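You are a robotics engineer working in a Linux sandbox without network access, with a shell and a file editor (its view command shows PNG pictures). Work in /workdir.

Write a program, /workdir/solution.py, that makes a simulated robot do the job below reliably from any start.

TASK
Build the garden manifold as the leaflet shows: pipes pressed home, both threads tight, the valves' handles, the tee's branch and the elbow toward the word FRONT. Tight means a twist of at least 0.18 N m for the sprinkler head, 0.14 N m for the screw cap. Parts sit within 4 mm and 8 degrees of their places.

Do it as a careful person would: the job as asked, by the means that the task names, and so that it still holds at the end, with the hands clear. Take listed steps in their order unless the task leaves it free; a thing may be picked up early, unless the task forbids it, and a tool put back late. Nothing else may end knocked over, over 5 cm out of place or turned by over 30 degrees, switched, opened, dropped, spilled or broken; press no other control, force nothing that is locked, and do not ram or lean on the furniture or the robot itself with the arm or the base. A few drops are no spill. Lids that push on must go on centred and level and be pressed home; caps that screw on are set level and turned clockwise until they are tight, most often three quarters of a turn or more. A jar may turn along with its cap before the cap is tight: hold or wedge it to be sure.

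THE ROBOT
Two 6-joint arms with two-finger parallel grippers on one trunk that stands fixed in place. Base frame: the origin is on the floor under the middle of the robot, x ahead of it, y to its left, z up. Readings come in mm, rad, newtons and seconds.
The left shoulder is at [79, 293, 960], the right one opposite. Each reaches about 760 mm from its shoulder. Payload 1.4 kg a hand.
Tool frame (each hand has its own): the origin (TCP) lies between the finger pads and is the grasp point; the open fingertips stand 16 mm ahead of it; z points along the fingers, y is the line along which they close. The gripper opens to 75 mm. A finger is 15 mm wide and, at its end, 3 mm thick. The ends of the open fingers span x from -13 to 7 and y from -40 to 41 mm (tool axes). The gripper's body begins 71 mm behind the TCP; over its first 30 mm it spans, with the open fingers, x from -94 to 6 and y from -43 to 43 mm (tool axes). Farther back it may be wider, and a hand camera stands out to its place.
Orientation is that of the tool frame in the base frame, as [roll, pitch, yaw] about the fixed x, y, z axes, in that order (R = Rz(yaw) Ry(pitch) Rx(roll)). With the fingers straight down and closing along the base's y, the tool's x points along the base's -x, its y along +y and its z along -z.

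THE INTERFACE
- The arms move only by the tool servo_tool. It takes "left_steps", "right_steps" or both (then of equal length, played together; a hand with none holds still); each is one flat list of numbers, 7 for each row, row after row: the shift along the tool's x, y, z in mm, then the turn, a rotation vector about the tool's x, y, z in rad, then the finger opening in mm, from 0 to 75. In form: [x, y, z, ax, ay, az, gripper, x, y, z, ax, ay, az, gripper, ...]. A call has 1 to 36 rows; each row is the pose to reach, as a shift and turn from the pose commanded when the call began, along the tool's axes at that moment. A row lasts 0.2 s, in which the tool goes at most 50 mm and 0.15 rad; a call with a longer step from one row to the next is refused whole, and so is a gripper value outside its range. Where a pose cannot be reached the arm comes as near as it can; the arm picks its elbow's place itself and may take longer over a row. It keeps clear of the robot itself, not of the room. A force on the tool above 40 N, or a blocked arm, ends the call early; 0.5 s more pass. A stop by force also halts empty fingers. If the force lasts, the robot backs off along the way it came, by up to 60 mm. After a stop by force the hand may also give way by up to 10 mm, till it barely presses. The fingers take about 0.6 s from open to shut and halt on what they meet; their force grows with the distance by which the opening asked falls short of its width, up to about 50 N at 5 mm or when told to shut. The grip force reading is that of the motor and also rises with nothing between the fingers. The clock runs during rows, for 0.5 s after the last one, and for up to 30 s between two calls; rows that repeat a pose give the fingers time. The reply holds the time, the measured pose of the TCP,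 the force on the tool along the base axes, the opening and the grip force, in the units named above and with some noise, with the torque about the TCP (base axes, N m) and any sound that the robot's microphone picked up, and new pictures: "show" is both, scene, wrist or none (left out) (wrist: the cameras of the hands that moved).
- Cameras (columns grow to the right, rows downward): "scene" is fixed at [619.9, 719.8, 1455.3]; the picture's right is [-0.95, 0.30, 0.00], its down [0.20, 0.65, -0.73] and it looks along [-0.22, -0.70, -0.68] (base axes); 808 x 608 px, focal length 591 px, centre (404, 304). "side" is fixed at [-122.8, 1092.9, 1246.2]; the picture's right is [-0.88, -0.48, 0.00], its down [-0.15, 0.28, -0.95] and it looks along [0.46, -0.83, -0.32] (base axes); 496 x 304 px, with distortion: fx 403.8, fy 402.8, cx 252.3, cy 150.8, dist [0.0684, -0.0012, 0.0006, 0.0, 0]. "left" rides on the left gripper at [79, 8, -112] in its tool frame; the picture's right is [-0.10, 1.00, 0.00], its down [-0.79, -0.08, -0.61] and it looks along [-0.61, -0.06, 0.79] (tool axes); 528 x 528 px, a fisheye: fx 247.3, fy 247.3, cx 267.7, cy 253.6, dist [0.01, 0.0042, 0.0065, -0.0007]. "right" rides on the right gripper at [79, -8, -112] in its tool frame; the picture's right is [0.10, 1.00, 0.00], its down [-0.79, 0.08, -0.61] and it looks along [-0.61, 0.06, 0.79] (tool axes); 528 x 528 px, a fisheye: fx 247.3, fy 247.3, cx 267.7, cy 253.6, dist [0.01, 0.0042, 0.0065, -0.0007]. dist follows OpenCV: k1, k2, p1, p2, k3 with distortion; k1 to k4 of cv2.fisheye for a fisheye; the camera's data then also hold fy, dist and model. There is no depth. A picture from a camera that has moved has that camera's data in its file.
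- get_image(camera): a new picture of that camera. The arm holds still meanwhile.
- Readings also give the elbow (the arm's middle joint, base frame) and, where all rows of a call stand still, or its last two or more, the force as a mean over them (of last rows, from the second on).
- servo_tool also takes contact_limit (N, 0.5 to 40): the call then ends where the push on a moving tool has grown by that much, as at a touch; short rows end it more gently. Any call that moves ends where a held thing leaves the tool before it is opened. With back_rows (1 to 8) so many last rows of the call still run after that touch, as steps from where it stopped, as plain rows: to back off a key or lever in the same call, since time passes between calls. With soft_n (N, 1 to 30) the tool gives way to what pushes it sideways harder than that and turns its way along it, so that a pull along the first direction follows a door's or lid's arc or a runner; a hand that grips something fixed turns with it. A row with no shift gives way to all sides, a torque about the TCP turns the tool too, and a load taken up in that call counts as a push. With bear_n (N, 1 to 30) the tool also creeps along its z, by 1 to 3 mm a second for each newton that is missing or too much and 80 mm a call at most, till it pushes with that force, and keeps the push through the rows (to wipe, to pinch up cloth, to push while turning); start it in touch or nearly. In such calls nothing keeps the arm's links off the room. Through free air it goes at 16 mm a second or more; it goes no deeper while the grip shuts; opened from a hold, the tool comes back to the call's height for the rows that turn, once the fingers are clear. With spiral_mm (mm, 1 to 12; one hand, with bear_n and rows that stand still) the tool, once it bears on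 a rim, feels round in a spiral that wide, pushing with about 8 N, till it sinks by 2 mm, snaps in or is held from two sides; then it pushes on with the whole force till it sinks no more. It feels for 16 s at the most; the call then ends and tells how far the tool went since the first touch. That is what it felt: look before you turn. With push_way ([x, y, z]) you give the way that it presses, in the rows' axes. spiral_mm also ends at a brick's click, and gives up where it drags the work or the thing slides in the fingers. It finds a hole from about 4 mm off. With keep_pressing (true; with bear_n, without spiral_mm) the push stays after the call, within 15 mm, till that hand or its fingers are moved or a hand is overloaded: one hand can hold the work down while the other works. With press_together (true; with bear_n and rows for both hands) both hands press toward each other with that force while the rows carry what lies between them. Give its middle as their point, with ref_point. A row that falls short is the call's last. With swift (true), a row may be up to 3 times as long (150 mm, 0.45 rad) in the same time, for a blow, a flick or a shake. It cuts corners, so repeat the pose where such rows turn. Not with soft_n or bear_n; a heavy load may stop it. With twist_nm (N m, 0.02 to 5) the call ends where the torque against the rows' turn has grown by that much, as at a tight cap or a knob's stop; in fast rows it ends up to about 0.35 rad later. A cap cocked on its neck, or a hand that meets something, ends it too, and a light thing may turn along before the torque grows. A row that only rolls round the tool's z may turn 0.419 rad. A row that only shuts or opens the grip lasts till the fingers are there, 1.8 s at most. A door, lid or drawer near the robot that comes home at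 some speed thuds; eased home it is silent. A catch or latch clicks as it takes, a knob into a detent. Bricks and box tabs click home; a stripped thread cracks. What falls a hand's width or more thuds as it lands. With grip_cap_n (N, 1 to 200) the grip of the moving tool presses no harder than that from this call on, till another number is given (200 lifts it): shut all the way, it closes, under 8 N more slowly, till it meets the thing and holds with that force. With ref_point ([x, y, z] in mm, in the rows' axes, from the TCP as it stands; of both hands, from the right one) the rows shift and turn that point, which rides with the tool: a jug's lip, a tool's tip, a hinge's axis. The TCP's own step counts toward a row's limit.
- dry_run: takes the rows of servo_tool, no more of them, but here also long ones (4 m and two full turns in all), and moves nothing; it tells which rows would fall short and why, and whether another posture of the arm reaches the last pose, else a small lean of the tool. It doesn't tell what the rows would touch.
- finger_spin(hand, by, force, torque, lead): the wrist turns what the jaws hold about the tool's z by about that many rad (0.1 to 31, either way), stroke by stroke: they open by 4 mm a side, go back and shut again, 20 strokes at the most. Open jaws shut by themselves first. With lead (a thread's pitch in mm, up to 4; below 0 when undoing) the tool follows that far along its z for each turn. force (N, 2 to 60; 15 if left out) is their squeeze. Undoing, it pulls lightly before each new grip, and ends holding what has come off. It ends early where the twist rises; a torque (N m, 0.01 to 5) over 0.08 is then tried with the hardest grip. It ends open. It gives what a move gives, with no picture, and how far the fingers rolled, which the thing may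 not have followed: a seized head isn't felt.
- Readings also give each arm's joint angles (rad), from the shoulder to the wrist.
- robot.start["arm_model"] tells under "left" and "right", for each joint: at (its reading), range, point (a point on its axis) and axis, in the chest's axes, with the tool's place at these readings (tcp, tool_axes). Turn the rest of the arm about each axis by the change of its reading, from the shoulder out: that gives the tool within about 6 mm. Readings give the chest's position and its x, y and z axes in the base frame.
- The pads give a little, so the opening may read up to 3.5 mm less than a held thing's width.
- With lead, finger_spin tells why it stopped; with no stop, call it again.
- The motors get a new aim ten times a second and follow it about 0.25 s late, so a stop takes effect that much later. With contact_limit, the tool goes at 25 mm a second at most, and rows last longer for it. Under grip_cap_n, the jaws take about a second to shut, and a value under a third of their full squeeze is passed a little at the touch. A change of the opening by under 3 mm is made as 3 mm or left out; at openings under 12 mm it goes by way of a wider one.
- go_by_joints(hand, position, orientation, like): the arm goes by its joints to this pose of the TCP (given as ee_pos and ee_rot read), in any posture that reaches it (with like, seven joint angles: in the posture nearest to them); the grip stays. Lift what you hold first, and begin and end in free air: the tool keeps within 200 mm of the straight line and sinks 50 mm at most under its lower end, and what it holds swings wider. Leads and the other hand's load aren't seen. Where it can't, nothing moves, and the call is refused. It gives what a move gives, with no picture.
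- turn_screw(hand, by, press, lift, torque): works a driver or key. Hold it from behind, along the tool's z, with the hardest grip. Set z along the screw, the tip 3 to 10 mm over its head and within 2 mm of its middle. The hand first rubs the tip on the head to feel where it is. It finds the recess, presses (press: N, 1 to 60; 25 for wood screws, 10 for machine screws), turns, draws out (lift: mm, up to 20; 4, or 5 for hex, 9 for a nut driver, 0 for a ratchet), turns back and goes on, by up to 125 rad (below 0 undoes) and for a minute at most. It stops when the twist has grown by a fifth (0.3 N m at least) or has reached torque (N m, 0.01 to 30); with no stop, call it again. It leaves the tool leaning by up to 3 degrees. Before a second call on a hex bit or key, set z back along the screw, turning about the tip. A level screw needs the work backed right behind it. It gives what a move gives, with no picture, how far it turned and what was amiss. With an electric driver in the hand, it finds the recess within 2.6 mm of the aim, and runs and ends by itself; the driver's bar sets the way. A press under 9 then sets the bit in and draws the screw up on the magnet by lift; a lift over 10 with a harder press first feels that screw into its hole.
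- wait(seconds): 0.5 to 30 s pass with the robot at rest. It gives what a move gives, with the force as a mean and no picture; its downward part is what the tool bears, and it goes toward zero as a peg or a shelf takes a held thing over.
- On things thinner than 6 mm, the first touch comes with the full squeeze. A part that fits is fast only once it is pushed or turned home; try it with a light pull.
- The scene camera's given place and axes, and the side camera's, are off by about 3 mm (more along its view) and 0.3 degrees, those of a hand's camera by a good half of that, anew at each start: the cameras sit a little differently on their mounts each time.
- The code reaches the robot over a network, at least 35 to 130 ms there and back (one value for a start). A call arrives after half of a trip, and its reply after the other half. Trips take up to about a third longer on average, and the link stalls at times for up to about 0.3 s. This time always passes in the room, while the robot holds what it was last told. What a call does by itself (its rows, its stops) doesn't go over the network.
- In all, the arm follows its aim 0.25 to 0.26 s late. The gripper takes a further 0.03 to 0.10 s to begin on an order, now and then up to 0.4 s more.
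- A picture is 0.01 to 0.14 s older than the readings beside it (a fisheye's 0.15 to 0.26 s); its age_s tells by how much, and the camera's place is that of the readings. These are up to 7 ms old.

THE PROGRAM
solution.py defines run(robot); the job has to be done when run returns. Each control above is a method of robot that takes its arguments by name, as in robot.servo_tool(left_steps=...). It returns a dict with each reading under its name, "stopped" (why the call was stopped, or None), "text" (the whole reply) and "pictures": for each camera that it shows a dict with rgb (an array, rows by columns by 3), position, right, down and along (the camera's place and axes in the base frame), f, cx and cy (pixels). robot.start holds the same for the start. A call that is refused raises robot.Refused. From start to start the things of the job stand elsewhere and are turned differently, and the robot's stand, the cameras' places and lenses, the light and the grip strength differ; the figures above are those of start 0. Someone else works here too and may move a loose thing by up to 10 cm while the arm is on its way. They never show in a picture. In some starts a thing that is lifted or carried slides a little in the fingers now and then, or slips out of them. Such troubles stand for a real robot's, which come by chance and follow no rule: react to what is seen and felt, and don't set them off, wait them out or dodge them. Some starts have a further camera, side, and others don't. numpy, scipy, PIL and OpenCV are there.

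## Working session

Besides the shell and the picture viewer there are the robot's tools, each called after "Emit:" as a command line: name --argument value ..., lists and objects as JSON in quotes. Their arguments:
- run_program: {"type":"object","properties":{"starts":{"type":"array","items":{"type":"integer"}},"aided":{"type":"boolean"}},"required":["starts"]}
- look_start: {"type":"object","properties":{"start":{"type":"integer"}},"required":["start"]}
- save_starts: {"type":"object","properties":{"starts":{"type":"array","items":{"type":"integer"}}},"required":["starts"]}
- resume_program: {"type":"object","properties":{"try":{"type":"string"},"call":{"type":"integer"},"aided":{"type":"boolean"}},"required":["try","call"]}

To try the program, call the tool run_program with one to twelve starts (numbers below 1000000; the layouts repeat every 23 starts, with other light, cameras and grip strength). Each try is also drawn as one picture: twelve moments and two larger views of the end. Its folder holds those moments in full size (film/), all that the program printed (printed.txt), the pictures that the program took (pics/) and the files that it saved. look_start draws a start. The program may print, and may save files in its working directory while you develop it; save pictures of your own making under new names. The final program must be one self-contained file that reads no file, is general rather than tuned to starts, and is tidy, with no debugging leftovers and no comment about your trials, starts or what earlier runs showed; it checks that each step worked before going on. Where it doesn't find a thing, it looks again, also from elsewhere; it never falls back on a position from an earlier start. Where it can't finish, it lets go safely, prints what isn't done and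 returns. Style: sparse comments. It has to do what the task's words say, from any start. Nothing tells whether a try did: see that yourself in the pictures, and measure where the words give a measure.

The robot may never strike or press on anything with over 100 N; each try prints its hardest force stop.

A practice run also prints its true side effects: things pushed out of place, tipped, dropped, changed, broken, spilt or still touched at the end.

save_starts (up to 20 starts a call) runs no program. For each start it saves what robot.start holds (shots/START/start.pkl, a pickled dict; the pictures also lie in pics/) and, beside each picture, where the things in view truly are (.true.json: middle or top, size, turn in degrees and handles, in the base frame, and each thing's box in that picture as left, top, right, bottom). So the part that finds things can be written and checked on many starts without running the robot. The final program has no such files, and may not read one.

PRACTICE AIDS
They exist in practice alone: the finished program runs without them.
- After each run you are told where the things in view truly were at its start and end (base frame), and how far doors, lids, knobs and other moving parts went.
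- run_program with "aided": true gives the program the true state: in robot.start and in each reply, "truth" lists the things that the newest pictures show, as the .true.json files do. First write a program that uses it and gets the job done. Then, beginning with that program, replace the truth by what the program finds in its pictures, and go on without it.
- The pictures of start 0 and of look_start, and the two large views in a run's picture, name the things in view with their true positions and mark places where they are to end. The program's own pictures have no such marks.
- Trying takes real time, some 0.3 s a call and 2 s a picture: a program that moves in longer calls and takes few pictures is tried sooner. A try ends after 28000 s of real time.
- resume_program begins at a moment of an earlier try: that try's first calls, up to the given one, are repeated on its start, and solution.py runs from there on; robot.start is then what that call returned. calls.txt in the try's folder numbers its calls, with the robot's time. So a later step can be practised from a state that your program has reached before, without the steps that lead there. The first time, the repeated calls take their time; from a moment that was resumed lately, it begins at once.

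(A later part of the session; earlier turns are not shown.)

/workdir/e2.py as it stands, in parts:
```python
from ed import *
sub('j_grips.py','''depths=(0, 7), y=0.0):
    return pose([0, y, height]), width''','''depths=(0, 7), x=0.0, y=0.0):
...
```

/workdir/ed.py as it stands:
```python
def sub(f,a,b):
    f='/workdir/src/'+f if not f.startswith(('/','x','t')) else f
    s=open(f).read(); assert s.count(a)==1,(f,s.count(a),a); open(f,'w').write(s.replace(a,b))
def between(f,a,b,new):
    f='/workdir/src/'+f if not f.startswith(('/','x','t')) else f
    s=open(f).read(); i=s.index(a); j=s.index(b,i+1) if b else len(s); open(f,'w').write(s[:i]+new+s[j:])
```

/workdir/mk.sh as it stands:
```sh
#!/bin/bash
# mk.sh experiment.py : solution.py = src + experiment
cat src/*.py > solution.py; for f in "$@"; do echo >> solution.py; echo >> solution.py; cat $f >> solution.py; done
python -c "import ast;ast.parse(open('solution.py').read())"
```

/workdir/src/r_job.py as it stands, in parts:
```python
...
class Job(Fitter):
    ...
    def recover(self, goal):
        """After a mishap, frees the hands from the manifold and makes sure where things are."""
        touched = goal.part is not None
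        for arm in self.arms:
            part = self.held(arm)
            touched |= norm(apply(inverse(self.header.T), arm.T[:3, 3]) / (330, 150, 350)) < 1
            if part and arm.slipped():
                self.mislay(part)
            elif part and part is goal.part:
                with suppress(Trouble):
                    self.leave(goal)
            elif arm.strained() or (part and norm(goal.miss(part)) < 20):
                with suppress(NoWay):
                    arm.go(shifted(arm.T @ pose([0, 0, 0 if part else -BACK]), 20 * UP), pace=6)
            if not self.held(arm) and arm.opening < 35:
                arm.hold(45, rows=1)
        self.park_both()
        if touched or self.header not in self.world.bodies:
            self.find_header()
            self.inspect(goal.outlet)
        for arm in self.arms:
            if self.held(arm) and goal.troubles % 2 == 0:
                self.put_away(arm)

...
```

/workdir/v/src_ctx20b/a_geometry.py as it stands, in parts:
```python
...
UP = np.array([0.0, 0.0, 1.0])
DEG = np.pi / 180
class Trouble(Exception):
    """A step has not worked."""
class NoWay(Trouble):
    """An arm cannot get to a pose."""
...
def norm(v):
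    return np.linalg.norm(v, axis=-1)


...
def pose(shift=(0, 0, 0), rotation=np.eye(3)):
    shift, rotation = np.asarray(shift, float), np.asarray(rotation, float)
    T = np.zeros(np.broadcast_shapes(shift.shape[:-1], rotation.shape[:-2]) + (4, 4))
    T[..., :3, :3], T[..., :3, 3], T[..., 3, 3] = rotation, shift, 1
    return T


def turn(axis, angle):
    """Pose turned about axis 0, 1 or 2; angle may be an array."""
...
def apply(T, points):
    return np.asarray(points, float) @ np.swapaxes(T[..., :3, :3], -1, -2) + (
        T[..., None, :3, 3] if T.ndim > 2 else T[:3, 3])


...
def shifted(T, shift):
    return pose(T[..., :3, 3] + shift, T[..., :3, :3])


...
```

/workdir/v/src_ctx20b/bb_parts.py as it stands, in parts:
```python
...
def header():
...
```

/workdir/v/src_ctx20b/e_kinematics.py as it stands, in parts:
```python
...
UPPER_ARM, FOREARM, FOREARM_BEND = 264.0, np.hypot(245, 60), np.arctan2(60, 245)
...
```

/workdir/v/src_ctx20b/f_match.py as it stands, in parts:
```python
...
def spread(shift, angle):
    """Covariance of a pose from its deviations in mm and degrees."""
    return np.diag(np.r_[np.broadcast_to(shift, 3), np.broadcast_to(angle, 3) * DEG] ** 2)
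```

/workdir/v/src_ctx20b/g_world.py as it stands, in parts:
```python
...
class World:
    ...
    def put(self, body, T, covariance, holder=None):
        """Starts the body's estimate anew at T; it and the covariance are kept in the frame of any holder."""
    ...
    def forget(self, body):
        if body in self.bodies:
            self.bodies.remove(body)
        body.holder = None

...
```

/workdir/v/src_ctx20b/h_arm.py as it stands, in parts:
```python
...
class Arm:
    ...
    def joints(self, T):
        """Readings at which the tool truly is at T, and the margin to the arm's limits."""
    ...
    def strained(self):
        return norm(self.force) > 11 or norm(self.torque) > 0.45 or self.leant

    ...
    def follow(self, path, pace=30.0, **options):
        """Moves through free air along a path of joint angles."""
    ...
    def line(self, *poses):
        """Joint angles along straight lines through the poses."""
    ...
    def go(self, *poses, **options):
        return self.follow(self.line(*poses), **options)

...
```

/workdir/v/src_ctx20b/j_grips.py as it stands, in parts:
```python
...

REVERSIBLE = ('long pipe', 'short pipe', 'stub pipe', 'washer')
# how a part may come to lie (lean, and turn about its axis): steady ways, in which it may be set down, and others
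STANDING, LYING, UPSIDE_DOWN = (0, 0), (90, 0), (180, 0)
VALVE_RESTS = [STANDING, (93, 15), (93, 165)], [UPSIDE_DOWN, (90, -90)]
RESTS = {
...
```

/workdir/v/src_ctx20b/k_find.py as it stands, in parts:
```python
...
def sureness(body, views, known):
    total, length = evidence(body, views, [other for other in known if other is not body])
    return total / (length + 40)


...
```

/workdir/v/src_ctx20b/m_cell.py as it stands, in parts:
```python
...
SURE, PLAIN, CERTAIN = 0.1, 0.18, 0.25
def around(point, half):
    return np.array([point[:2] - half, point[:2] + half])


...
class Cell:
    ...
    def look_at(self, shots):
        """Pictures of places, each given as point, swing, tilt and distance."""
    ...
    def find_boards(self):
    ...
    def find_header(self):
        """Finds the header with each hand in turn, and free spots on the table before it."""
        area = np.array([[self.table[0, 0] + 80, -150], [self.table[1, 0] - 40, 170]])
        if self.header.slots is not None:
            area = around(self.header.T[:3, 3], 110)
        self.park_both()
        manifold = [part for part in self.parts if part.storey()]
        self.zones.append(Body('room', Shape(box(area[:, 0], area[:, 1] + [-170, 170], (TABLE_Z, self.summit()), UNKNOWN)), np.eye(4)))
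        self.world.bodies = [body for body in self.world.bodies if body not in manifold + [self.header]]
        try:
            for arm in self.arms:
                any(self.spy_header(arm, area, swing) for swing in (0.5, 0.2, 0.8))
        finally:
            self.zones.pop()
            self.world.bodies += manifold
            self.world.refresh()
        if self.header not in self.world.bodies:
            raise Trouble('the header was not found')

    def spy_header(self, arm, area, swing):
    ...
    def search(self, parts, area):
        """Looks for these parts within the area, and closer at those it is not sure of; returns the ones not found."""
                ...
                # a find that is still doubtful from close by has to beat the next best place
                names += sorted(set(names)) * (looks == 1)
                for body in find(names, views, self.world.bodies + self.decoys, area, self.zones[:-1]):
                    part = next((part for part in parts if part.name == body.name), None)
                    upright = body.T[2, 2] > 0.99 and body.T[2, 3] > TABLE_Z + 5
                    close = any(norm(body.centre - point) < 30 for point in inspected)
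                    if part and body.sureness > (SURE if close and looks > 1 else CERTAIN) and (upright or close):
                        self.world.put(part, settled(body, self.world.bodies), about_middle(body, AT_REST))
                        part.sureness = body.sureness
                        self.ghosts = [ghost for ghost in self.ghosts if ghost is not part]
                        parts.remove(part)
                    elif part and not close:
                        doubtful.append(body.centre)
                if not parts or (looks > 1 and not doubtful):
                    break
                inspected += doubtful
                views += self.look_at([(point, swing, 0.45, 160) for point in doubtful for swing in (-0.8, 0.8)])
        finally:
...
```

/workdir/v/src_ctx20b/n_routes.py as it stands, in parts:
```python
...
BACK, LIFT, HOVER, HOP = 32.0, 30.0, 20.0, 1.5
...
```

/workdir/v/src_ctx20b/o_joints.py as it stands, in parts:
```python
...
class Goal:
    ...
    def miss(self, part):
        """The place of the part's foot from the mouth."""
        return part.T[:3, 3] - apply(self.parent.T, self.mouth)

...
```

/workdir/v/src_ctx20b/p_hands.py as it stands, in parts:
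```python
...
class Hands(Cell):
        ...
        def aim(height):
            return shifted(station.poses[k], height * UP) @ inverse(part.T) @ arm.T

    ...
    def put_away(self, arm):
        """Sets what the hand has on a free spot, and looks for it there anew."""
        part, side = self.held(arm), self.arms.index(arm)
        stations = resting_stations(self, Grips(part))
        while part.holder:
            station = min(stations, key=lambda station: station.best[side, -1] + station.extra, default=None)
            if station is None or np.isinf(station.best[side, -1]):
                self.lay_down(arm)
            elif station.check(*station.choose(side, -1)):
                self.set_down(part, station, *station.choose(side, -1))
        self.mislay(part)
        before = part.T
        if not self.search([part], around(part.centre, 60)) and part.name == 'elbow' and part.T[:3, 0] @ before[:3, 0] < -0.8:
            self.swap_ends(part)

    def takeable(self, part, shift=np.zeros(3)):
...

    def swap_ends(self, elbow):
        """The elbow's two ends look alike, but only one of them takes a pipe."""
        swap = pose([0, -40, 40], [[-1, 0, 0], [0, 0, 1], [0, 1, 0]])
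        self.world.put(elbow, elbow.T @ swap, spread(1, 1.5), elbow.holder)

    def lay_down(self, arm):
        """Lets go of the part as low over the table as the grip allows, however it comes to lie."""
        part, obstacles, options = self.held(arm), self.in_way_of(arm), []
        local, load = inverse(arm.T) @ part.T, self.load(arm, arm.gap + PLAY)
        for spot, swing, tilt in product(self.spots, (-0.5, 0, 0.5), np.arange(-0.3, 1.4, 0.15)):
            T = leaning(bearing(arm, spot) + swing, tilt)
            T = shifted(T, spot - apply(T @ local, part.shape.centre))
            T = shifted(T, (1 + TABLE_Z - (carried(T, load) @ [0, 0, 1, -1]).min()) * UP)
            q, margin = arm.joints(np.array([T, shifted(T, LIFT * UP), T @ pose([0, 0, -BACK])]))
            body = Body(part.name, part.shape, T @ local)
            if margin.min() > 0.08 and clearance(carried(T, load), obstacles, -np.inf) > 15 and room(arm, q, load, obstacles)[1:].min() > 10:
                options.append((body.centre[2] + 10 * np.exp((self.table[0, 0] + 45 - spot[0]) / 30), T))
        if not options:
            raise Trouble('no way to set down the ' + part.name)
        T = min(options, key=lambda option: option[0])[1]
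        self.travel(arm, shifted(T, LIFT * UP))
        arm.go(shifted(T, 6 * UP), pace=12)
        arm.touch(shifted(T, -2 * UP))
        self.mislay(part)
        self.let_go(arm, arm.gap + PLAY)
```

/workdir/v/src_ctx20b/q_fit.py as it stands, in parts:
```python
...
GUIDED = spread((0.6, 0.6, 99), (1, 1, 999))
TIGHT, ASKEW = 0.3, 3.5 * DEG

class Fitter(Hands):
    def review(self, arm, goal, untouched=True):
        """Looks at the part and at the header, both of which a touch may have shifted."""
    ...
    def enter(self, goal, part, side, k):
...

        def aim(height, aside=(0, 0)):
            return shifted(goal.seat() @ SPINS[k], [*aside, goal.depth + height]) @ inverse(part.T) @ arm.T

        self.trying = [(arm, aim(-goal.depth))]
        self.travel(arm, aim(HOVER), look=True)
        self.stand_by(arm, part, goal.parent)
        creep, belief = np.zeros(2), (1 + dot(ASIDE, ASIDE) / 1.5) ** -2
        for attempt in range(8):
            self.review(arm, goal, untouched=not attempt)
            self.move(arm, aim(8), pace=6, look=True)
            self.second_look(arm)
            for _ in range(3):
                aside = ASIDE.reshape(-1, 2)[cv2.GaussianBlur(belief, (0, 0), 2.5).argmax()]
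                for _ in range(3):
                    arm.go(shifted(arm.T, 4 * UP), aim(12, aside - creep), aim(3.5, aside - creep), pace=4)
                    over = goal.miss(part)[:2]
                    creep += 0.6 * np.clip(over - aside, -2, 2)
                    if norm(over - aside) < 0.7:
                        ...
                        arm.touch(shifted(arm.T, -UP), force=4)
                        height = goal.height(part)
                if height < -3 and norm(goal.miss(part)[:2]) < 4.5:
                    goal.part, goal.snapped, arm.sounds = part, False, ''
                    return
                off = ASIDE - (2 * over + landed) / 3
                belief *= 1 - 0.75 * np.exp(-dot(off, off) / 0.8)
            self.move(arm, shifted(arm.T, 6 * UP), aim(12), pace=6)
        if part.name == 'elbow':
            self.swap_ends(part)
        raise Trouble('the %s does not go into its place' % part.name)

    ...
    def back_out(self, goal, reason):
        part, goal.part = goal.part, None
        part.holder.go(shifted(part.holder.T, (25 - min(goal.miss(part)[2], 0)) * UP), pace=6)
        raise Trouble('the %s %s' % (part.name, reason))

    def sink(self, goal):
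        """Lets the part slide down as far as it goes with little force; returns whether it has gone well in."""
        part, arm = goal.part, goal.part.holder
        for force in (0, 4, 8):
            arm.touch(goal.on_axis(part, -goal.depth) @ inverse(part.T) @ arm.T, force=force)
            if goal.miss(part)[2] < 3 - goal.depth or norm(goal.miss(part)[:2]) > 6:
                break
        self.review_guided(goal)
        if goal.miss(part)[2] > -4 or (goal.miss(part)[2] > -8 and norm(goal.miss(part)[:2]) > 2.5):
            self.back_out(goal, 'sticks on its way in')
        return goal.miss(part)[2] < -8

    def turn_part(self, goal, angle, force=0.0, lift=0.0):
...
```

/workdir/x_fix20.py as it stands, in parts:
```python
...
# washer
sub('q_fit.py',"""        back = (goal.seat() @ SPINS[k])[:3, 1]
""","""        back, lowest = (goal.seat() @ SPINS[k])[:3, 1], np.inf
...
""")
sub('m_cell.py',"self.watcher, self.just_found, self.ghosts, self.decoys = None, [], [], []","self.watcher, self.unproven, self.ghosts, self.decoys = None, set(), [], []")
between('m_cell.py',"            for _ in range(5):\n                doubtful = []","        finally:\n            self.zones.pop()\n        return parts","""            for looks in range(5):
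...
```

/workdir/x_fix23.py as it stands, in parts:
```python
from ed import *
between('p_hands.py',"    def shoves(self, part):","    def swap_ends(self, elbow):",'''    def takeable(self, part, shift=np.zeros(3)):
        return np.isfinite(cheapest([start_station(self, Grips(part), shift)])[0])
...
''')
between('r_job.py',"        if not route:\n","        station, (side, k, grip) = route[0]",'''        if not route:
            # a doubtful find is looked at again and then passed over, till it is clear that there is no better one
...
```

```bash
cd /workdir; sed -n 278,335p runs/039_start252/out.txt | grep -v "^      sure" | cut -c1-170; grep -n "class Body" -A22 src/*.py | cut -d- -f3- | head -40
```

```text
    232l _go2<enter g20.7 F(1 -2 1) Tz-0.01 miss(-0.2 -0.9 3.2) lean0.8
    233l _go2<enter g20.7 F(0 0 1) Tz0.02 miss(-0.4 -0.1 2.2) lean0.8
    234l touch<enter g20.7 F(-1 0 3) Tz-0.02 miss(0.8 0.2 -0.6) lean0.6
    235l touch<enter g20.7 F(1 -1 0) Tz0.00 miss(-3.7 2.9 -9.1) lean1.4
    236l _go2<enter g20.7 F(0 -1 -0) Tz-0.01 miss(0.2 -0.3 4.7) lean0.7
    237l touch<enter g20.7 F(-0 -0 4) Tz0.02 miss(2.4 -0.9 0.4) lean0.6
    238l touch<enter g20.7 F(0 -0 5) Tz0.06 miss(1.3 -1.1 -0.1) lean0.5
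    239l _go2<enter g20.7 F(-1 -1 0) Tz0.01 miss(0.1 -0.3 2.4) lean0.7
    240l touch<enter g20.7 F(-1 0 3) Tz0.03 miss(2.5 -1.0 -0.1) lean0.8
    241l touch<enter g20.7 F(1 -0 6) Tz0.03 miss(1.6 -1.3 -0.4) lean0.7
    242l _go2<enter g20.7 F(-3 2 -1) Tz0.00 miss(-1.6 2.2 3.0) lean1.2
    243l watch<review g20.7 F(-2 1 -1) Tz0.00 miss(0.7 0.6 3.5) lean1.7 hand(8.1 0.1 7.7) s44 T(-0.4 -2.3 -1.3) t3 y-141.0 |58 T(0.1 -1.8 0.5) t0 y-84.0
    244r second_look<watch g75.0 F(0 0 0) Tz-0.04 miss(1.2 0.2 3.3) lean2.4 hand(8.3 0.1 7.9) s82 T(-0.2 -2.4 -1.0) t3 y-141.0 |65 T(0.4 -1.8 0.5) t0 y-84.0
    245l _go2<enter g20.7 F(2 -2 1) Tz0.00 miss(-2.5 1.9 -0.4) lean1.6 hand(8.3 0.1 7.9) s54 T(6.5 -7.6 16.6) t2 y-141.0 |1 T(0.4 -1.8 0.5) t0 y-84.0
    246r second_look<enter g75.0 F(-0 -0 1) Tz-0.01 miss(-3.8 3.3 0.0) lean1.4 hand(8.7 0.1 7.3) s76 T(-1.0 -1.9 0.2) t1 y-141.0 |66 T(0.5 -1.6 0.5) t0 y-84.0
    247l _go2<enter g20.7 F(1 0 -0) Tz0.03 miss(8.8 -6.4 32.7) lean3.3
    248l _go2<enter g20.7 F(-2 1 -1) Tz-0.04 miss(-3.4 4.0 2.3) lean0.8
    249l _go2<enter g20.7 F(-3 2 -0) Tz0.02 miss(0.8 -0.2 9.0) lean0.7
    250l touch<enter g20.7 F(-2 1 -1) Tz0.01 miss(1.9 0.3 6.8) lean1.1
    251l _go2<enter g20.7 F(2 -1 -1) Tz-0.01 miss(-9.8 9.8 -18.2) lean4.1
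    252l watch<review g20.7 F(2 -2 -1) Tz0.01 miss(0.3 2.1 -6.9) lean2.2 hand(10.2 -0.0 11.5) s37 T(-1.1 -1.7 17.2) t0 y-141.0 |3 T(1.0 -1.3 0.5) t0 y-84.0
    253r second_look<watch g75.0 F(0 -1 0) Tz-0.03 miss(0.5 1.7 -7.0) lean2.5 hand(10.1 -0.0 11.9) s5 T(-7.6 3.5 7.4) t1 y-141.0 |65 T(0.4 -1.1 0.5) t0 y-84.0
   likeliest 0.36 vs 0.18 (2) apart 15  T(-7.6 3.5 7.4) t1 y-141.0 ->  T(-1.5 -2.7 -0.5) t1 y-141.0
    254l watch<review g20.7 F(2 -1 1) Tz0.03 miss(-1.1 3.6 9.6) lean2.3 hand(12.4 0.8 0.8) s54 T(-6.6 1.5 -9.2) t1 y-141.0 |4 T(0.1 -1.4 0.6) t0 y-84.0
    255r second_look<watch g75.0 F(0 0 -0) Tz-0.01 miss(-0.9 3.4 9.6) lean2.2 hand(12.2 0.8 0.9) s3 T(-6.8 1.6 -9.2) t1 y-141.0 |64 T(0.1 -1.5 0.6) t0 y-84.0
    256l _go2<enter g20.7 F(0 0 2) Tz-0.01 miss(-5.7 8.1 10.7) lean0.9 hand(12.1 0.7 1.0) s54 T(-6.9 3.1 -10.3) t2 y-141.0 |4 T(0.0 -1.5 0.6) t0 y-84.0
    257r second_look<enter g75.0 F(-1 0 0) Tz0.00 miss(-6.5 8.7 11.2) lean0.5 hand(11.9 0.7 0.6) s10 T(-6.8 3.0 -10.7) t2 y-141.0 |64 T(-0.0 -1.5 0.6) t0 y-84.0
!!TROUBLE enter 257 out of reach of the left arm
Trying again: out of reach of the left arm.
 >recover #257 t=627 
    258l _go2<recover g20.7 F(-1 -0 -1) Tz0.02 miss(-11.8 13.1 25.4) lean0.8
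    260l travel<park g20.7 F(-0 0 -0) Tz0.03
    261r travel<park g75.0 F(0 -0 -1) Tz-0.03
  >find_header #261 t=642 
    262l travel<try_view g20.7 F(-0 -0 0) Tz-0.02 hand(11.5 0.7 0.5) s44 T(9.8 -3.9 -7.3) t20 y-106.0
    263l travel<try_view g20.7 F(1 -1 -1) Tz0.00 hand(10.2 0.7 -0.6) s42 T(8.8 -6.4 -9.0) t20 y-123.0
    264l travel<try_view g20.7 F(0 2 0) Tz-0.04 hand(9.6 0.7 -1.0) s38 T(10.9 -1.2 -10.1) t20 y-88.0
  >inspect #264 t=657 
 >enter #264 t=657 
    265l travel<enter g20.7 F(-2 0 -1) Tz0.07 miss(-7.9 -1.2 18.4) lean0.7 hand(8.8 0.7 -1.6) s39 T(7.4 -6.3 -10.1) t6 y-123.0 |28 T(1.6 -1.9 4.3) t1 y-82.0
    266r travel<stand_by g75.0 F(0 -0 0) Tz0.00 miss(-7.9 -1.2 18.4) lean0.7
   standby 0.8s dist 240 angle 89
    267l watch<review g20.7 F(-1 -0 0) Tz0.01 miss(-8.7 -1.3 19.4) lean1.5 hand(7.8 0.5 -2.7) s46 T(6.8 -6.0 -10.3) t6 y-123.0 |53 T(-0.5 -2.6 4.1) t1 y-82.0
    268r second_look<watch g75.0 F(1 0 1) Tz0.01 miss(-8.3 -1.4 19.2) lean1.2 hand(7.7 0.5 -2.4) s6 T(6.4 -5.7 -10.2) t6 y-123.0 |60 T(-0.4 -2.4 3.6) t1 y-82.0
   likeliest 0.43 vs 0.23 (2) apart 19  T(6.4 -5.7 -10.2) t6 y-123.0 ->  T(0.2 -2.6 1.6) t6 y-123.0
    269l watch<review g20.7 F(-1 1 0) Tz0.00 miss(5.4 -7.7 6.8) lean7.0 hand(9.3 -0.1 11.8) s59 T(1.2 -2.7 2.6) t6 y-123.0 |53 T(-0.2 -2.3 3.5) t1 y-82.0
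    270r second_look<watch g75.0 F(0 -0 1) Tz-0.01 miss(4.3 -7.2 6.9) lean5.9 hand(9.1 -0.1 11.6) s72 T(1.2 -2.6 2.3) t6 y-123.0 |61 T(-0.1 -2.2 3.4) t1 y-82.0
    271l _go2<enter g20.7 F(-2 1 -1) Tz0.02 miss(-0.7 -1.2 8.7) lean0.1 hand(9.0 -0.1 11.5) s61 T(0.6 -2.7 1.0) t1 y-124.0 |57 T(-0.3 -2.3 3.1) t1 y-82.0
    272r second_look<enter g75.0 F(-0 -0 0) Tz-0.01 miss(-0.7 -1.2 8.7) lean0.2 hand(8.9 -0.1 11.6) s66 T(0.4 -2.5 2.1) t0 y-124.0 |63 T(-0.3 -2.2 3.1) t1 y-82.0
    273l _go2<enter g20.7 F(-0 0 1) Tz0.02 miss(0.2 -1.0 5.9) lean0.6
    274l _go2<enter g20.7 F(-0 -1 -0) Tz-0.01 miss(-0.0 -1.0 5.1) lean0.3
    275l _go2<enter g20.7 F(0 -0 1) Tz-0.01 miss(-0.2 -0.2 5.5) lean0.3
src/d_outline.py:8:class Body:
    def __init__(self, name, shape, T, holder=None):
        self.name, self.shape, self.T, self.holder = name, shape, T, holder
        self.slots = self.anchor = None
        self.sureness = 0.0

    @property
    def centre(self):
        return apply(self.T, self.shape.centre)

    def storey(self):
        return self.holder.storey() + 1 if isinstance(self.holder, Body) else 0


def cast(bodies, eye, rays):
    """Distance, body and material that each ray meets first; the background is body -1."""
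    distance, owner, material = np.full(len(rays), np.inf), np.full(len(rays), -1), np.full(len(rays), UNKNOWN)
    for k, body in enumerate(bodies):
        to = body.centre - eye
        reach = to @ to - body.shape.radius ** 2 - 1
        near = np.flatnonzero(rays @ to > np.sqrt(reach)) if reach > 0 else np.arange(len(rays))
        if len(near):
            R = body.T[:3, :3]
```

```bash
cd /workdir; cat > e1.py <<'EOF'
from ed import *
sub('d_outline.py','''        self.sureness = 0.0

''','''        self.sureness, self.reversible = 0.0, False

''')
sub('j_grips.py','''REVERSIBLE = ('long pipe', 'short pipe', 'stub pipe', 'washer')
''','''REVERSIBLE = ('long pipe', 'short pipe', 'stub pipe', 'washer')
# off their pegs, the two ends of these parts look alike, though only one of them takes a pipe
END_SWAPS = {'elbow': pose([0, -40, 40], [[-1, 0, 0], [0, 0, 1], [0, 1, 0]]), 'stop end': pose(29.5 * UP) @ turn(1, np.pi)}
''')
sub('d_outline.py','self.reversible','self.ambiguous')
sub('m_cell.py','''                        part.sureness = body.sureness
''','''                        part.sureness, part.ambiguous = body.sureness, part.name in END_SWAPS and not upright
''')
sub('p_hands.py','''        before = part.T
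        if not self.search([part], around(part.centre, 60)) and part.name == 'elbow' and part.T[:3, 0] @ before[:3, 0] < -0.8:
            self.swap_ends(part)
''','''        axis = part.T[:3, 2]
        self.search([part], around(part.centre, 60))
        if part in self.world.bodies and part.ambiguous and (part.T @ END_SWAPS[part.name])[:3, 2] @ axis > 0.8:
            self.swap_ends(part)
''')
between('p_hands.py','    def swap_ends','    def lay_down','''    def swap_ends(self, part):
        """If the part may have been taken the wrong way round, its other end is to be tried."""
        if part.ambiguous:
            self.world.put(part, part.T @ END_SWAPS[part.name], spread(1, 1.5), part.holder)

''')
sub('q_fit.py','''        for attempt in range(8):
            self.review(arm, goal, untouched=not attempt)
''','''        for attempt in range(3 if part.ambiguous else 8):
            self.review(arm, goal, untouched=not attempt)
            if arm.joints(aim(8))[0][2] < STRETCHED:
                raise NoWay('the %s arm is stretched too far' % arm.hand)
''')
sub('q_fit.py','''        if part.name == 'elbow':
            self.swap_ends(part)
        raise''','''        self.swap_ends(part)
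        raise''')
sub('q_fit.py','TIGHT, ASKEW = 0.3, 3.5 * DEG','TIGHT, ASKEW, STRETCHED = 0.3, 3.5 * DEG, FOREARM_BEND + 0.23')
sub('q_fit.py','''(25 - min(goal.miss(part)[2], 0)) * UP), pace=6)
''','''(25 - min(goal.miss(part)[2], 0)) * UP), pace=6)
        self.swap_ends(part)
''')
sub('q_fit.py','''        if goal.miss(part)[2] > -4 or (goal.miss(part)[2] > -8 and norm(goal.miss(part)[:2]) > 2.5):
            self.back_out(goal, 'sticks on its way in')
        return goal.miss(part)[2] < -8
''','''        *aside, height = goal.miss(part)
        if height > (-12 if part.ambiguous else -8 if norm(aside) > 2.5 else -4):
            self.back_out(goal, 'sticks on its way in')
        part.ambiguous = False
        return height < -8
''')
sub('r_job.py','''            elif arm.strained() or (part and norm(goal.miss(part)) < 20):
                with suppress(NoWay):
                    arm.go(shifted(arm.T @ pose([0, 0, 0 if part else -BACK]), 20 * UP), pace=6)
''','''            elif arm.strained() or (part and norm(goal.miss(part)) < 25):
                clear = shifted(arm.T, 30 * UP) if part else shifted(arm.T @ pose(-BACK * UP), 20 * UP)
                with suppress(NoWay):
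                    # at full stretch only the shoulder can lift the hand
                    stretched = part and arm.joints(clear)[0][2] < STRETCHED
                    arm.follow([arm.q - [0, 0.06, 0, 0, 0, 0]] if stretched else arm.line(clear), pace=6)
''')
sub('m_cell.py','''        if self.header not in self.world.bodies:
            raise Trouble('the header was not found')
''','''        if self.header not in self.world.bodies and self.header.slots is not None:
            self.confirm_header()
        if self.header not in self.world.bodies:
            raise Trouble('the header was not found')

    def confirm_header(self):
        """Looks closely whether the header still stands where it was last seen."""
        self.world.put(self.header, self.header.T, spread((3, 3, 0.3), (0.15, 0.15, 1.5)))
        views = self.look_at([(apply(self.header.T, (x, 0, 40)), 0.0, 0.5, 220) for x in (-120, 120)])
        if not views or sureness(self.header, views, self.world.bodies) < SURE:
            self.world.forget(self.header)
''')
EOF
python e1.py && sed -n 1,45p src/a_geometry.py; grep -n "def evidence" -A26 src/k_find.py; cat harness.py
```

```text
import re
from contextlib import suppress
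from copy import copy
from functools import lru_cache
from itertools import product

import cv2
import numpy as np
from scipy.linalg import block_diag
from scipy.sparse.csgraph import dijkstra
from scipy.spatial import ConvexHull
from scipy.spatial.transform import Rotation

UP = np.array([0.0, 0.0, 1.0])
DEG = np.pi / 180


class Trouble(Exception):
    """A step has not worked."""


class NoWay(Trouble):
    """An arm cannot get to a pose."""


class Lost(Trouble):
    """A part is nowhere to be seen."""


# ---------------------------------------------------------------- rigid poses (4 x 4, mm)

def unit(v):
    v = np.asarray(v, float)
    return v / np.maximum(np.linalg.norm(v, axis=-1, keepdims=True), 1e-12)


def norm(v):
    return np.linalg.norm(v, axis=-1)


def dot(a, b):
    return np.einsum('...i,...i->...', a, b)


def wrap(angle):
194:def evidence(body, views, known):
195-    """How much the pictures speak for the body, by its outline and its colours, and that outline's length."""
196-    total = seen = 0.0
197-    for view in views:
198-        among = [body] + known + view.hands
199-        outline = Outline(view, [body], among)
200-        if not len(outline.owner):
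201-            continue
202-        support, length = Matches(view, outline, 2).support(body)
203-        total, seen = total + (support - 0.2) * length, seen + length
204-        colours, material = surface(body, view, among, outline)
205-        for m in set(material) - {HOLE, UNKNOWN}:
206-            suits = view.palette.suits(colours[material == m], m) ** 0.3
207-            total += 6 * np.sqrt(len(suits)) * (min(suits.mean(), 0.75) - 0.62)
208-    return total, seen
209-
210-
211-def hollowness(body, views, known):
212-    """How much darker the pictures are in the body's mouths than on the rest of it."""
213-    total = 0.0
214-    for view in views:
215-        among = [body] + known + view.hands
216-        outline = Outline(view, [body], among)
217-        if len(outline.owner):
218-            colours, material = surface(body, view, among, outline)
219-            light, mouth = np.log(colours.sum(1) + 30), material == HOLE
220-            if mouth.any() and not mouth.all():
import pickle,hashlib,glob,os,time,traceback,sys
np.set_printoptions(precision=2,suppress=True,linewidth=170)
def _strip(r):
    r=dict(r)
    if r.get('pictures'): r['pictures']={c:{**p,'rgb':hashlib.md5(np.ascontiguousarray(p['rgb']).tobytes()).hexdigest()} for c,p in r['pictures'].items()}
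    return r
def load_tape(folder):
    log=pickle.load(open(folder+'/tape.pkl','rb'))
    if not os.path.exists(folder+'/hash.pkl'): pickle.dump({hashlib.md5(np.ascontiguousarray(cv2.imread(f)[:,:,::-1]).tobytes()).hexdigest():os.path.abspath(f) for f in glob.glob(folder+'/pics/*.png')},open(folder+'/hash.pkl','wb'))
    return log,pickle.load(open(folder+'/hash.pkl','rb'))
def fill(r,files): return _fill(r,files)
def _fill(r,files):
    r=dict(r)
    if r.get('pictures'): r['pictures']={c:{**p,'rgb':np.ascontiguousarray(cv2.imread(files[p['rgb']])[:,:,::-1])} for c,p in r['pictures'].items()}
    return r
class TapeEnd(BaseException): pass
class Tape:
    def __init__(self,robot,n=0):
        self.robot=robot; self.n=n; self.Refused=robot.Refused; self.start=self.last=robot.start; self.log={n:['start',{},_strip(robot.start)]}
    def __getattr__(self,name):
        if name.startswith('_'): raise AttributeError(name)
        def call(**args):
            if self.last['clock']>globals().get('CLOCK',3900): raise TapeEnd
            self.n+=1
            try: r=getattr(self.robot,name)(**args)
            except self.Refused as x: self.log[self.n]=[name,args,str(x)]; raise
            self.log[self.n]=[name,args,_strip(r)]; self.last={**self.last,**r} if name!='dry_run' else self.last; return r
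        return call
    def save(self): pickle.dump(self.log,open('tape.pkl','wb'))
class _P(pickle.Pickler):
    def persistent_id(s,o):
        if isinstance(o,type) and globals().get(o.__name__) is o: return ('c',o.__name__)
        if isinstance(o,Shape):
            for n,v in SHAPES.items():
                if v is o: return ('s',n)
        if isinstance(o,Tape): return ('r',0)
        if isinstance(o,View): return ('v',0)
        if isinstance(o,Palette): return ('p',tuple(o.white))
def snapshot(job,f): _P(open(f,'wb')).dump(job)
def restore(f,robot=None):
    class U(pickle.Unpickler):
        def persistent_load(s,k): return {'c':lambda:globals()[k[1]],'s':lambda:SHAPES[k[1]],'r':lambda:robot,'v':lambda:None,'p':lambda:Palette(np.array(k[1]))}[k[0]]()
    return U(open(f,'rb')).load()
def said(r): return ' | '.join(l for l in r['text'].split('\n') if 'joints allow' not in l and not l.startswith(('left_','right_','clock','chest','truth','[','{',' ')))[:400]
_restore=restore
def restore(f,robot=None):
    j=_restore(f,robot)
    for k in ('trying','failed'): j.__dict__.setdefault(k,[])
    j.__dict__.setdefault('slant',0.3); j.__dict__.setdefault('unproven',set()); j.__dict__.setdefault('berths',[])
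    for a in j.arms: a.__dict__.setdefault('leant',None)
    return j
```

```bash
cd /workdir; cat > x_conf.py <<'EOF'
def run(robot):
    job = Job(robot)
    job.find_boards(); job.find_header()
    before = job.header.T.copy()
    job.spy_header = lambda *a: False
    _s = globals()['sureness']
    def s(b, v, k):
        r = _s(b, v, k); print('sure', b.name, len(v), r); return r
    globals()['sureness'] = s
    job.find_header()
    print('found', job.header in job.world.bodies, (job.header.T - before)[:3, 3])
    job.world.put(job.header, shifted(job.header.T, [60, 30, 0]), spread(1, 1))
    try: job.find_header()
    except Trouble as e: print('as expected', e)
    print('found', job.header in job.world.bodies, (job.header.T - before)[:3, 3])
EOF
./mk.sh x_conf.py
```

```text
(no output)
```

Emit:
run_program --starts '[246]' --aided true

```text
start 246: the program ran to its end; ended at 66 s after 15 calls; force stops 0; side effects: none; picture: runs/040_start246/film.png
truly, at the start (base frame, mm): manifold header middle [570.0, 10.0, 767.0], turned -90.0 degrees; threaded adaptor middle [460.0, -191.0, 743.0], turned 162.0 degrees; rubber washer middle [427.0, -306.0, 738.0], turned -90.0 degrees; blue-handled stop valve middle [602.0, -306.0, 768.0], turned -90.0 degrees; red-handled stop valve middle [602.0, -361.0, 768.0], turned -90.0 degrees; banded tee middle [598.0, -416.0, 768.0], turned -90.0 degrees; hose tail middle [519.0, -333.0, 756.0], turned -90.0 degrees; spout elbow middle [493.0, -421.0, 742.0], turned 113.0 degrees; stop end middle [567.0, -461.0, 744.0], turned 81.0 degrees; long pipe middle [590.0, 375.0, 786.0], turned -87.0 degrees; short pipe middle [512.0, 389.0, 740.0], turned -36.0 degrees; short pipe middle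 [498.0, 306.0, 769.0], turned -87.0 degrees; long pipe middle [561.0, 309.0, 786.0], turned -87.0 degrees; sprinkler head middle [427.0, -361.0, 751.0], turned -90.0 degrees; screw cap middle [417.0, -465.0, 738.0], turned 69.0 degrees; stub pipe middle [402.0, 365.0, 760.0], turned -87.0 degrees
truly, at the end (base frame, mm): manifold header middle [570.0, 10.0, 767.0], turned -90.0 degrees; threaded adaptor middle [460.0, -191.0, 743.0], turned 162.0 degrees; rubber washer middle [427.0, -306.0, 738.0], turned -90.0 degrees; blue-handled stop valve middle [602.0, -306.0, 768.0], turned -90.0 degrees; red-handled stop valve middle [602.0, -361.0, 768.0], turned -90.0 degrees; banded tee middle [598.0, -416.0, 768.0], turned -90.0 degrees; hose tail middle [519.0, -333.0, 756.0], turned -90.0 degrees; spout elbow middle [493.0, -421.0, 742.0], turned 113.0 degrees; stop end middle [567.0, -461.0, 744.0], turned 81.0 degrees; long pipe middle [590.0, 375.0, 786.0], turned -87.0 degrees; short pipe middle [512.0, 389.0, 740.0], turned -36.0 degrees; short pipe middle [498.0, 306.0, 769.0], turned -87.0 degrees; long pipe middle [561.0, 309.0, 786.0], turned -87.0 degrees; sprinkler head middle [427.0, -361.0, 751.0], turned -90.0 degrees; screw cap middle [417.0, -465.0, 738.0], turned 69.0 degrees; stub pipe middle [402.0, 365.0, 760.0], turned -87.0 degrees
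sure header 2 0.4886741271127232
found True [ 0.41148789  0.08527264 -0.20495182]
sure header 2 -0.29928591562582085
as expected the header was not found
found False [57.03141286 31.20252585 -0.17728719]
```

```bash
cd /workdir; ./mk.sh; cp solution.py v/final_a.py; rm -rf v/src_ctx21a; cp -r src v/src_ctx21a; python -m pyflakes solution.py 2>&1 | head; wc solution.py; head -c 1200 runs/040_start246/calls.txt; ls runs/040_start246 runs/040_start246/pics | head -30; cat runs/040_start246/pics/$(ls runs/040_start246/pics | grep json | sed -n 5p) | head -c 900
```

```text
python3.13: No module named pyflakes
  2980  18909 154326 solution.py
1 2.4 s servo_tool
2 7.6 s servo_tool
3 12.1 s servo_tool
4 14.0 s servo_tool
5 18.7 s servo_tool
6 24.8 s servo_tool
7 29.2 s servo_tool
8 34.6 s servo_tool
9 39.1 s servo_tool
10 43.2 s servo_tool
11 47.8 s servo_tool
12 52.0 s servo_tool
13 56.6 s servo_tool
14 61.2 s servo_tool
15 66.1 s servo_tool
runs/040_start246:
calls.txt
film
film.png
pics
printed.txt
solution.py

runs/040_start246/pics:
000_left.json
000_left.png
000_right.json
000_right.png
000_scene.json
000_scene.png
000_side.json
000_side.png
001_left.json
001_left.png
002_right.json
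002_right.png
007_left.json
007_left.png
010_right.json
010_right.png
013_left.json
013_left.png
016_right.json
016_right.png
019_left.json
{"position": [267.6, 338.5, 1096.0], "right": [0.0995, 0.9948, 0.0213], "down": [0.6556, -0.0816, 0.7506], "along": [0.7484, -0.0608, -0.6604], "f": 247.3, "cx": 267.7, "cy": 253.6, "fy": 247.3, "dist": [0.01, 0.0042, 0.0065, -0.0007], "model": "fisheye", "age_s": 0.229}
```

```bash
cd /workdir; python - <<'EOF'
import ast,re,collections
s=open('solution.py').read(); t=ast.parse(s)
names=collections.Counter(re.findall(r'[A-Za-z_]\w*',s))
for n in ast.walk(t):
    if isinstance(n,(ast.FunctionDef,ast.ClassDef)) and names[n.name]<2: print('unused def',n.name)
    if isinstance(n,ast.Name) and isinstance(n.ctx,ast.Store) and names[n.id]<2: print('unused',n.id,n.lineno)
    if isinstance(n,ast.alias) and names[(n.asname or n.name).split('.')[-1]]<2: print('unused import',n.name)
print(max(map(len,s.split('\n'))), sum(len(l)>130 for l in s.split('\n')))
EOF
grep -n "print(\|open(\|truth\|pickle" solution.py; grep -n "#" solution.py | grep -v "# -----" | cut -c1-150
```

```text
144 10
2933:                print('Trying again: %s.' % trouble)
2978:            print('Stopped: %s.' % trouble)
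2980:        print('Not done: %s.' % ', '.join(goal.name for goal in job.open_goals()))
314:# a finger, with its inner face at y = 0: the tapering end and the wide root, and the outline that its own camera sees
398:# material, weight, mean of (log brightness, red - green, blue - green) against the table, Cholesky factor
428:# how often a material is seen in the hand's deep shadow
445:    # as far as the table is overexposed, the wood of the boards has to tell the tint
825:# the upper arm, the forearm, the wrist and the camera, each in the frame of its link
848:        # the joints' zero errors are taken to cancel at the tool where it points down
1007:        # the true command is not reported, so it is inferred from where the joints come to rest
1138:# each part's number of turns that look alike, and where the pads may take it
1161:# off their pegs, the two ends of these parts look alike, though only one of them takes a pipe
1163:# how a part may come to lie (lean, and turn about its axis): steady ways, in which it may be set down, and others
1218:                # a finger that is a little off must not shut on a wider stretch of the part
1664:# the sureness from which a thing counts as seen: one that is expected, any other, and one that needs no closer look
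1895:                # a find that is still doubtful from close by has to beat the next best place
2100:# the parts in the order of fitting, each with its outlet, counted from the brass end
2104:# how far a part goes past the mouth of what takes it
2216:            # it is so thin that its height is felt, by the fingertips on the top below it
2270:        # things slide downward rather than any other way
2294:            # a finger may be under something, such as the elbow's spout
2418:        # once touched, a loose part below may hang on this one till that is lowered again
2463:                    # it has met the mouth early, so it has slid down in the fingers
2489:        # where the front is hidden all turns look alike, so the present one counts for more
2563:            # resting on its stub, the elbow would take the valve below round with it
2638:                # the thread has drawn it out of the fingers
2651:        # it may hang askew on the thread, so the shut fingers pat it down
2668:        # the adaptor would turn along on its pipe, so the other hand holds it
2705:                # a weak grip slips before the full twist is reached
2714:        # the hand sets to in the middle of its sweep, from where the robot can tell how far it gets either way
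2768:        # it hinges in the fingers, so it may follow the outlet with only half of the turn
2810:            # a doubtful find is looked at again and then passed over, till it is clear that there is no better one
2881:                    # at full stretch only the shoulder can lift the hand
```

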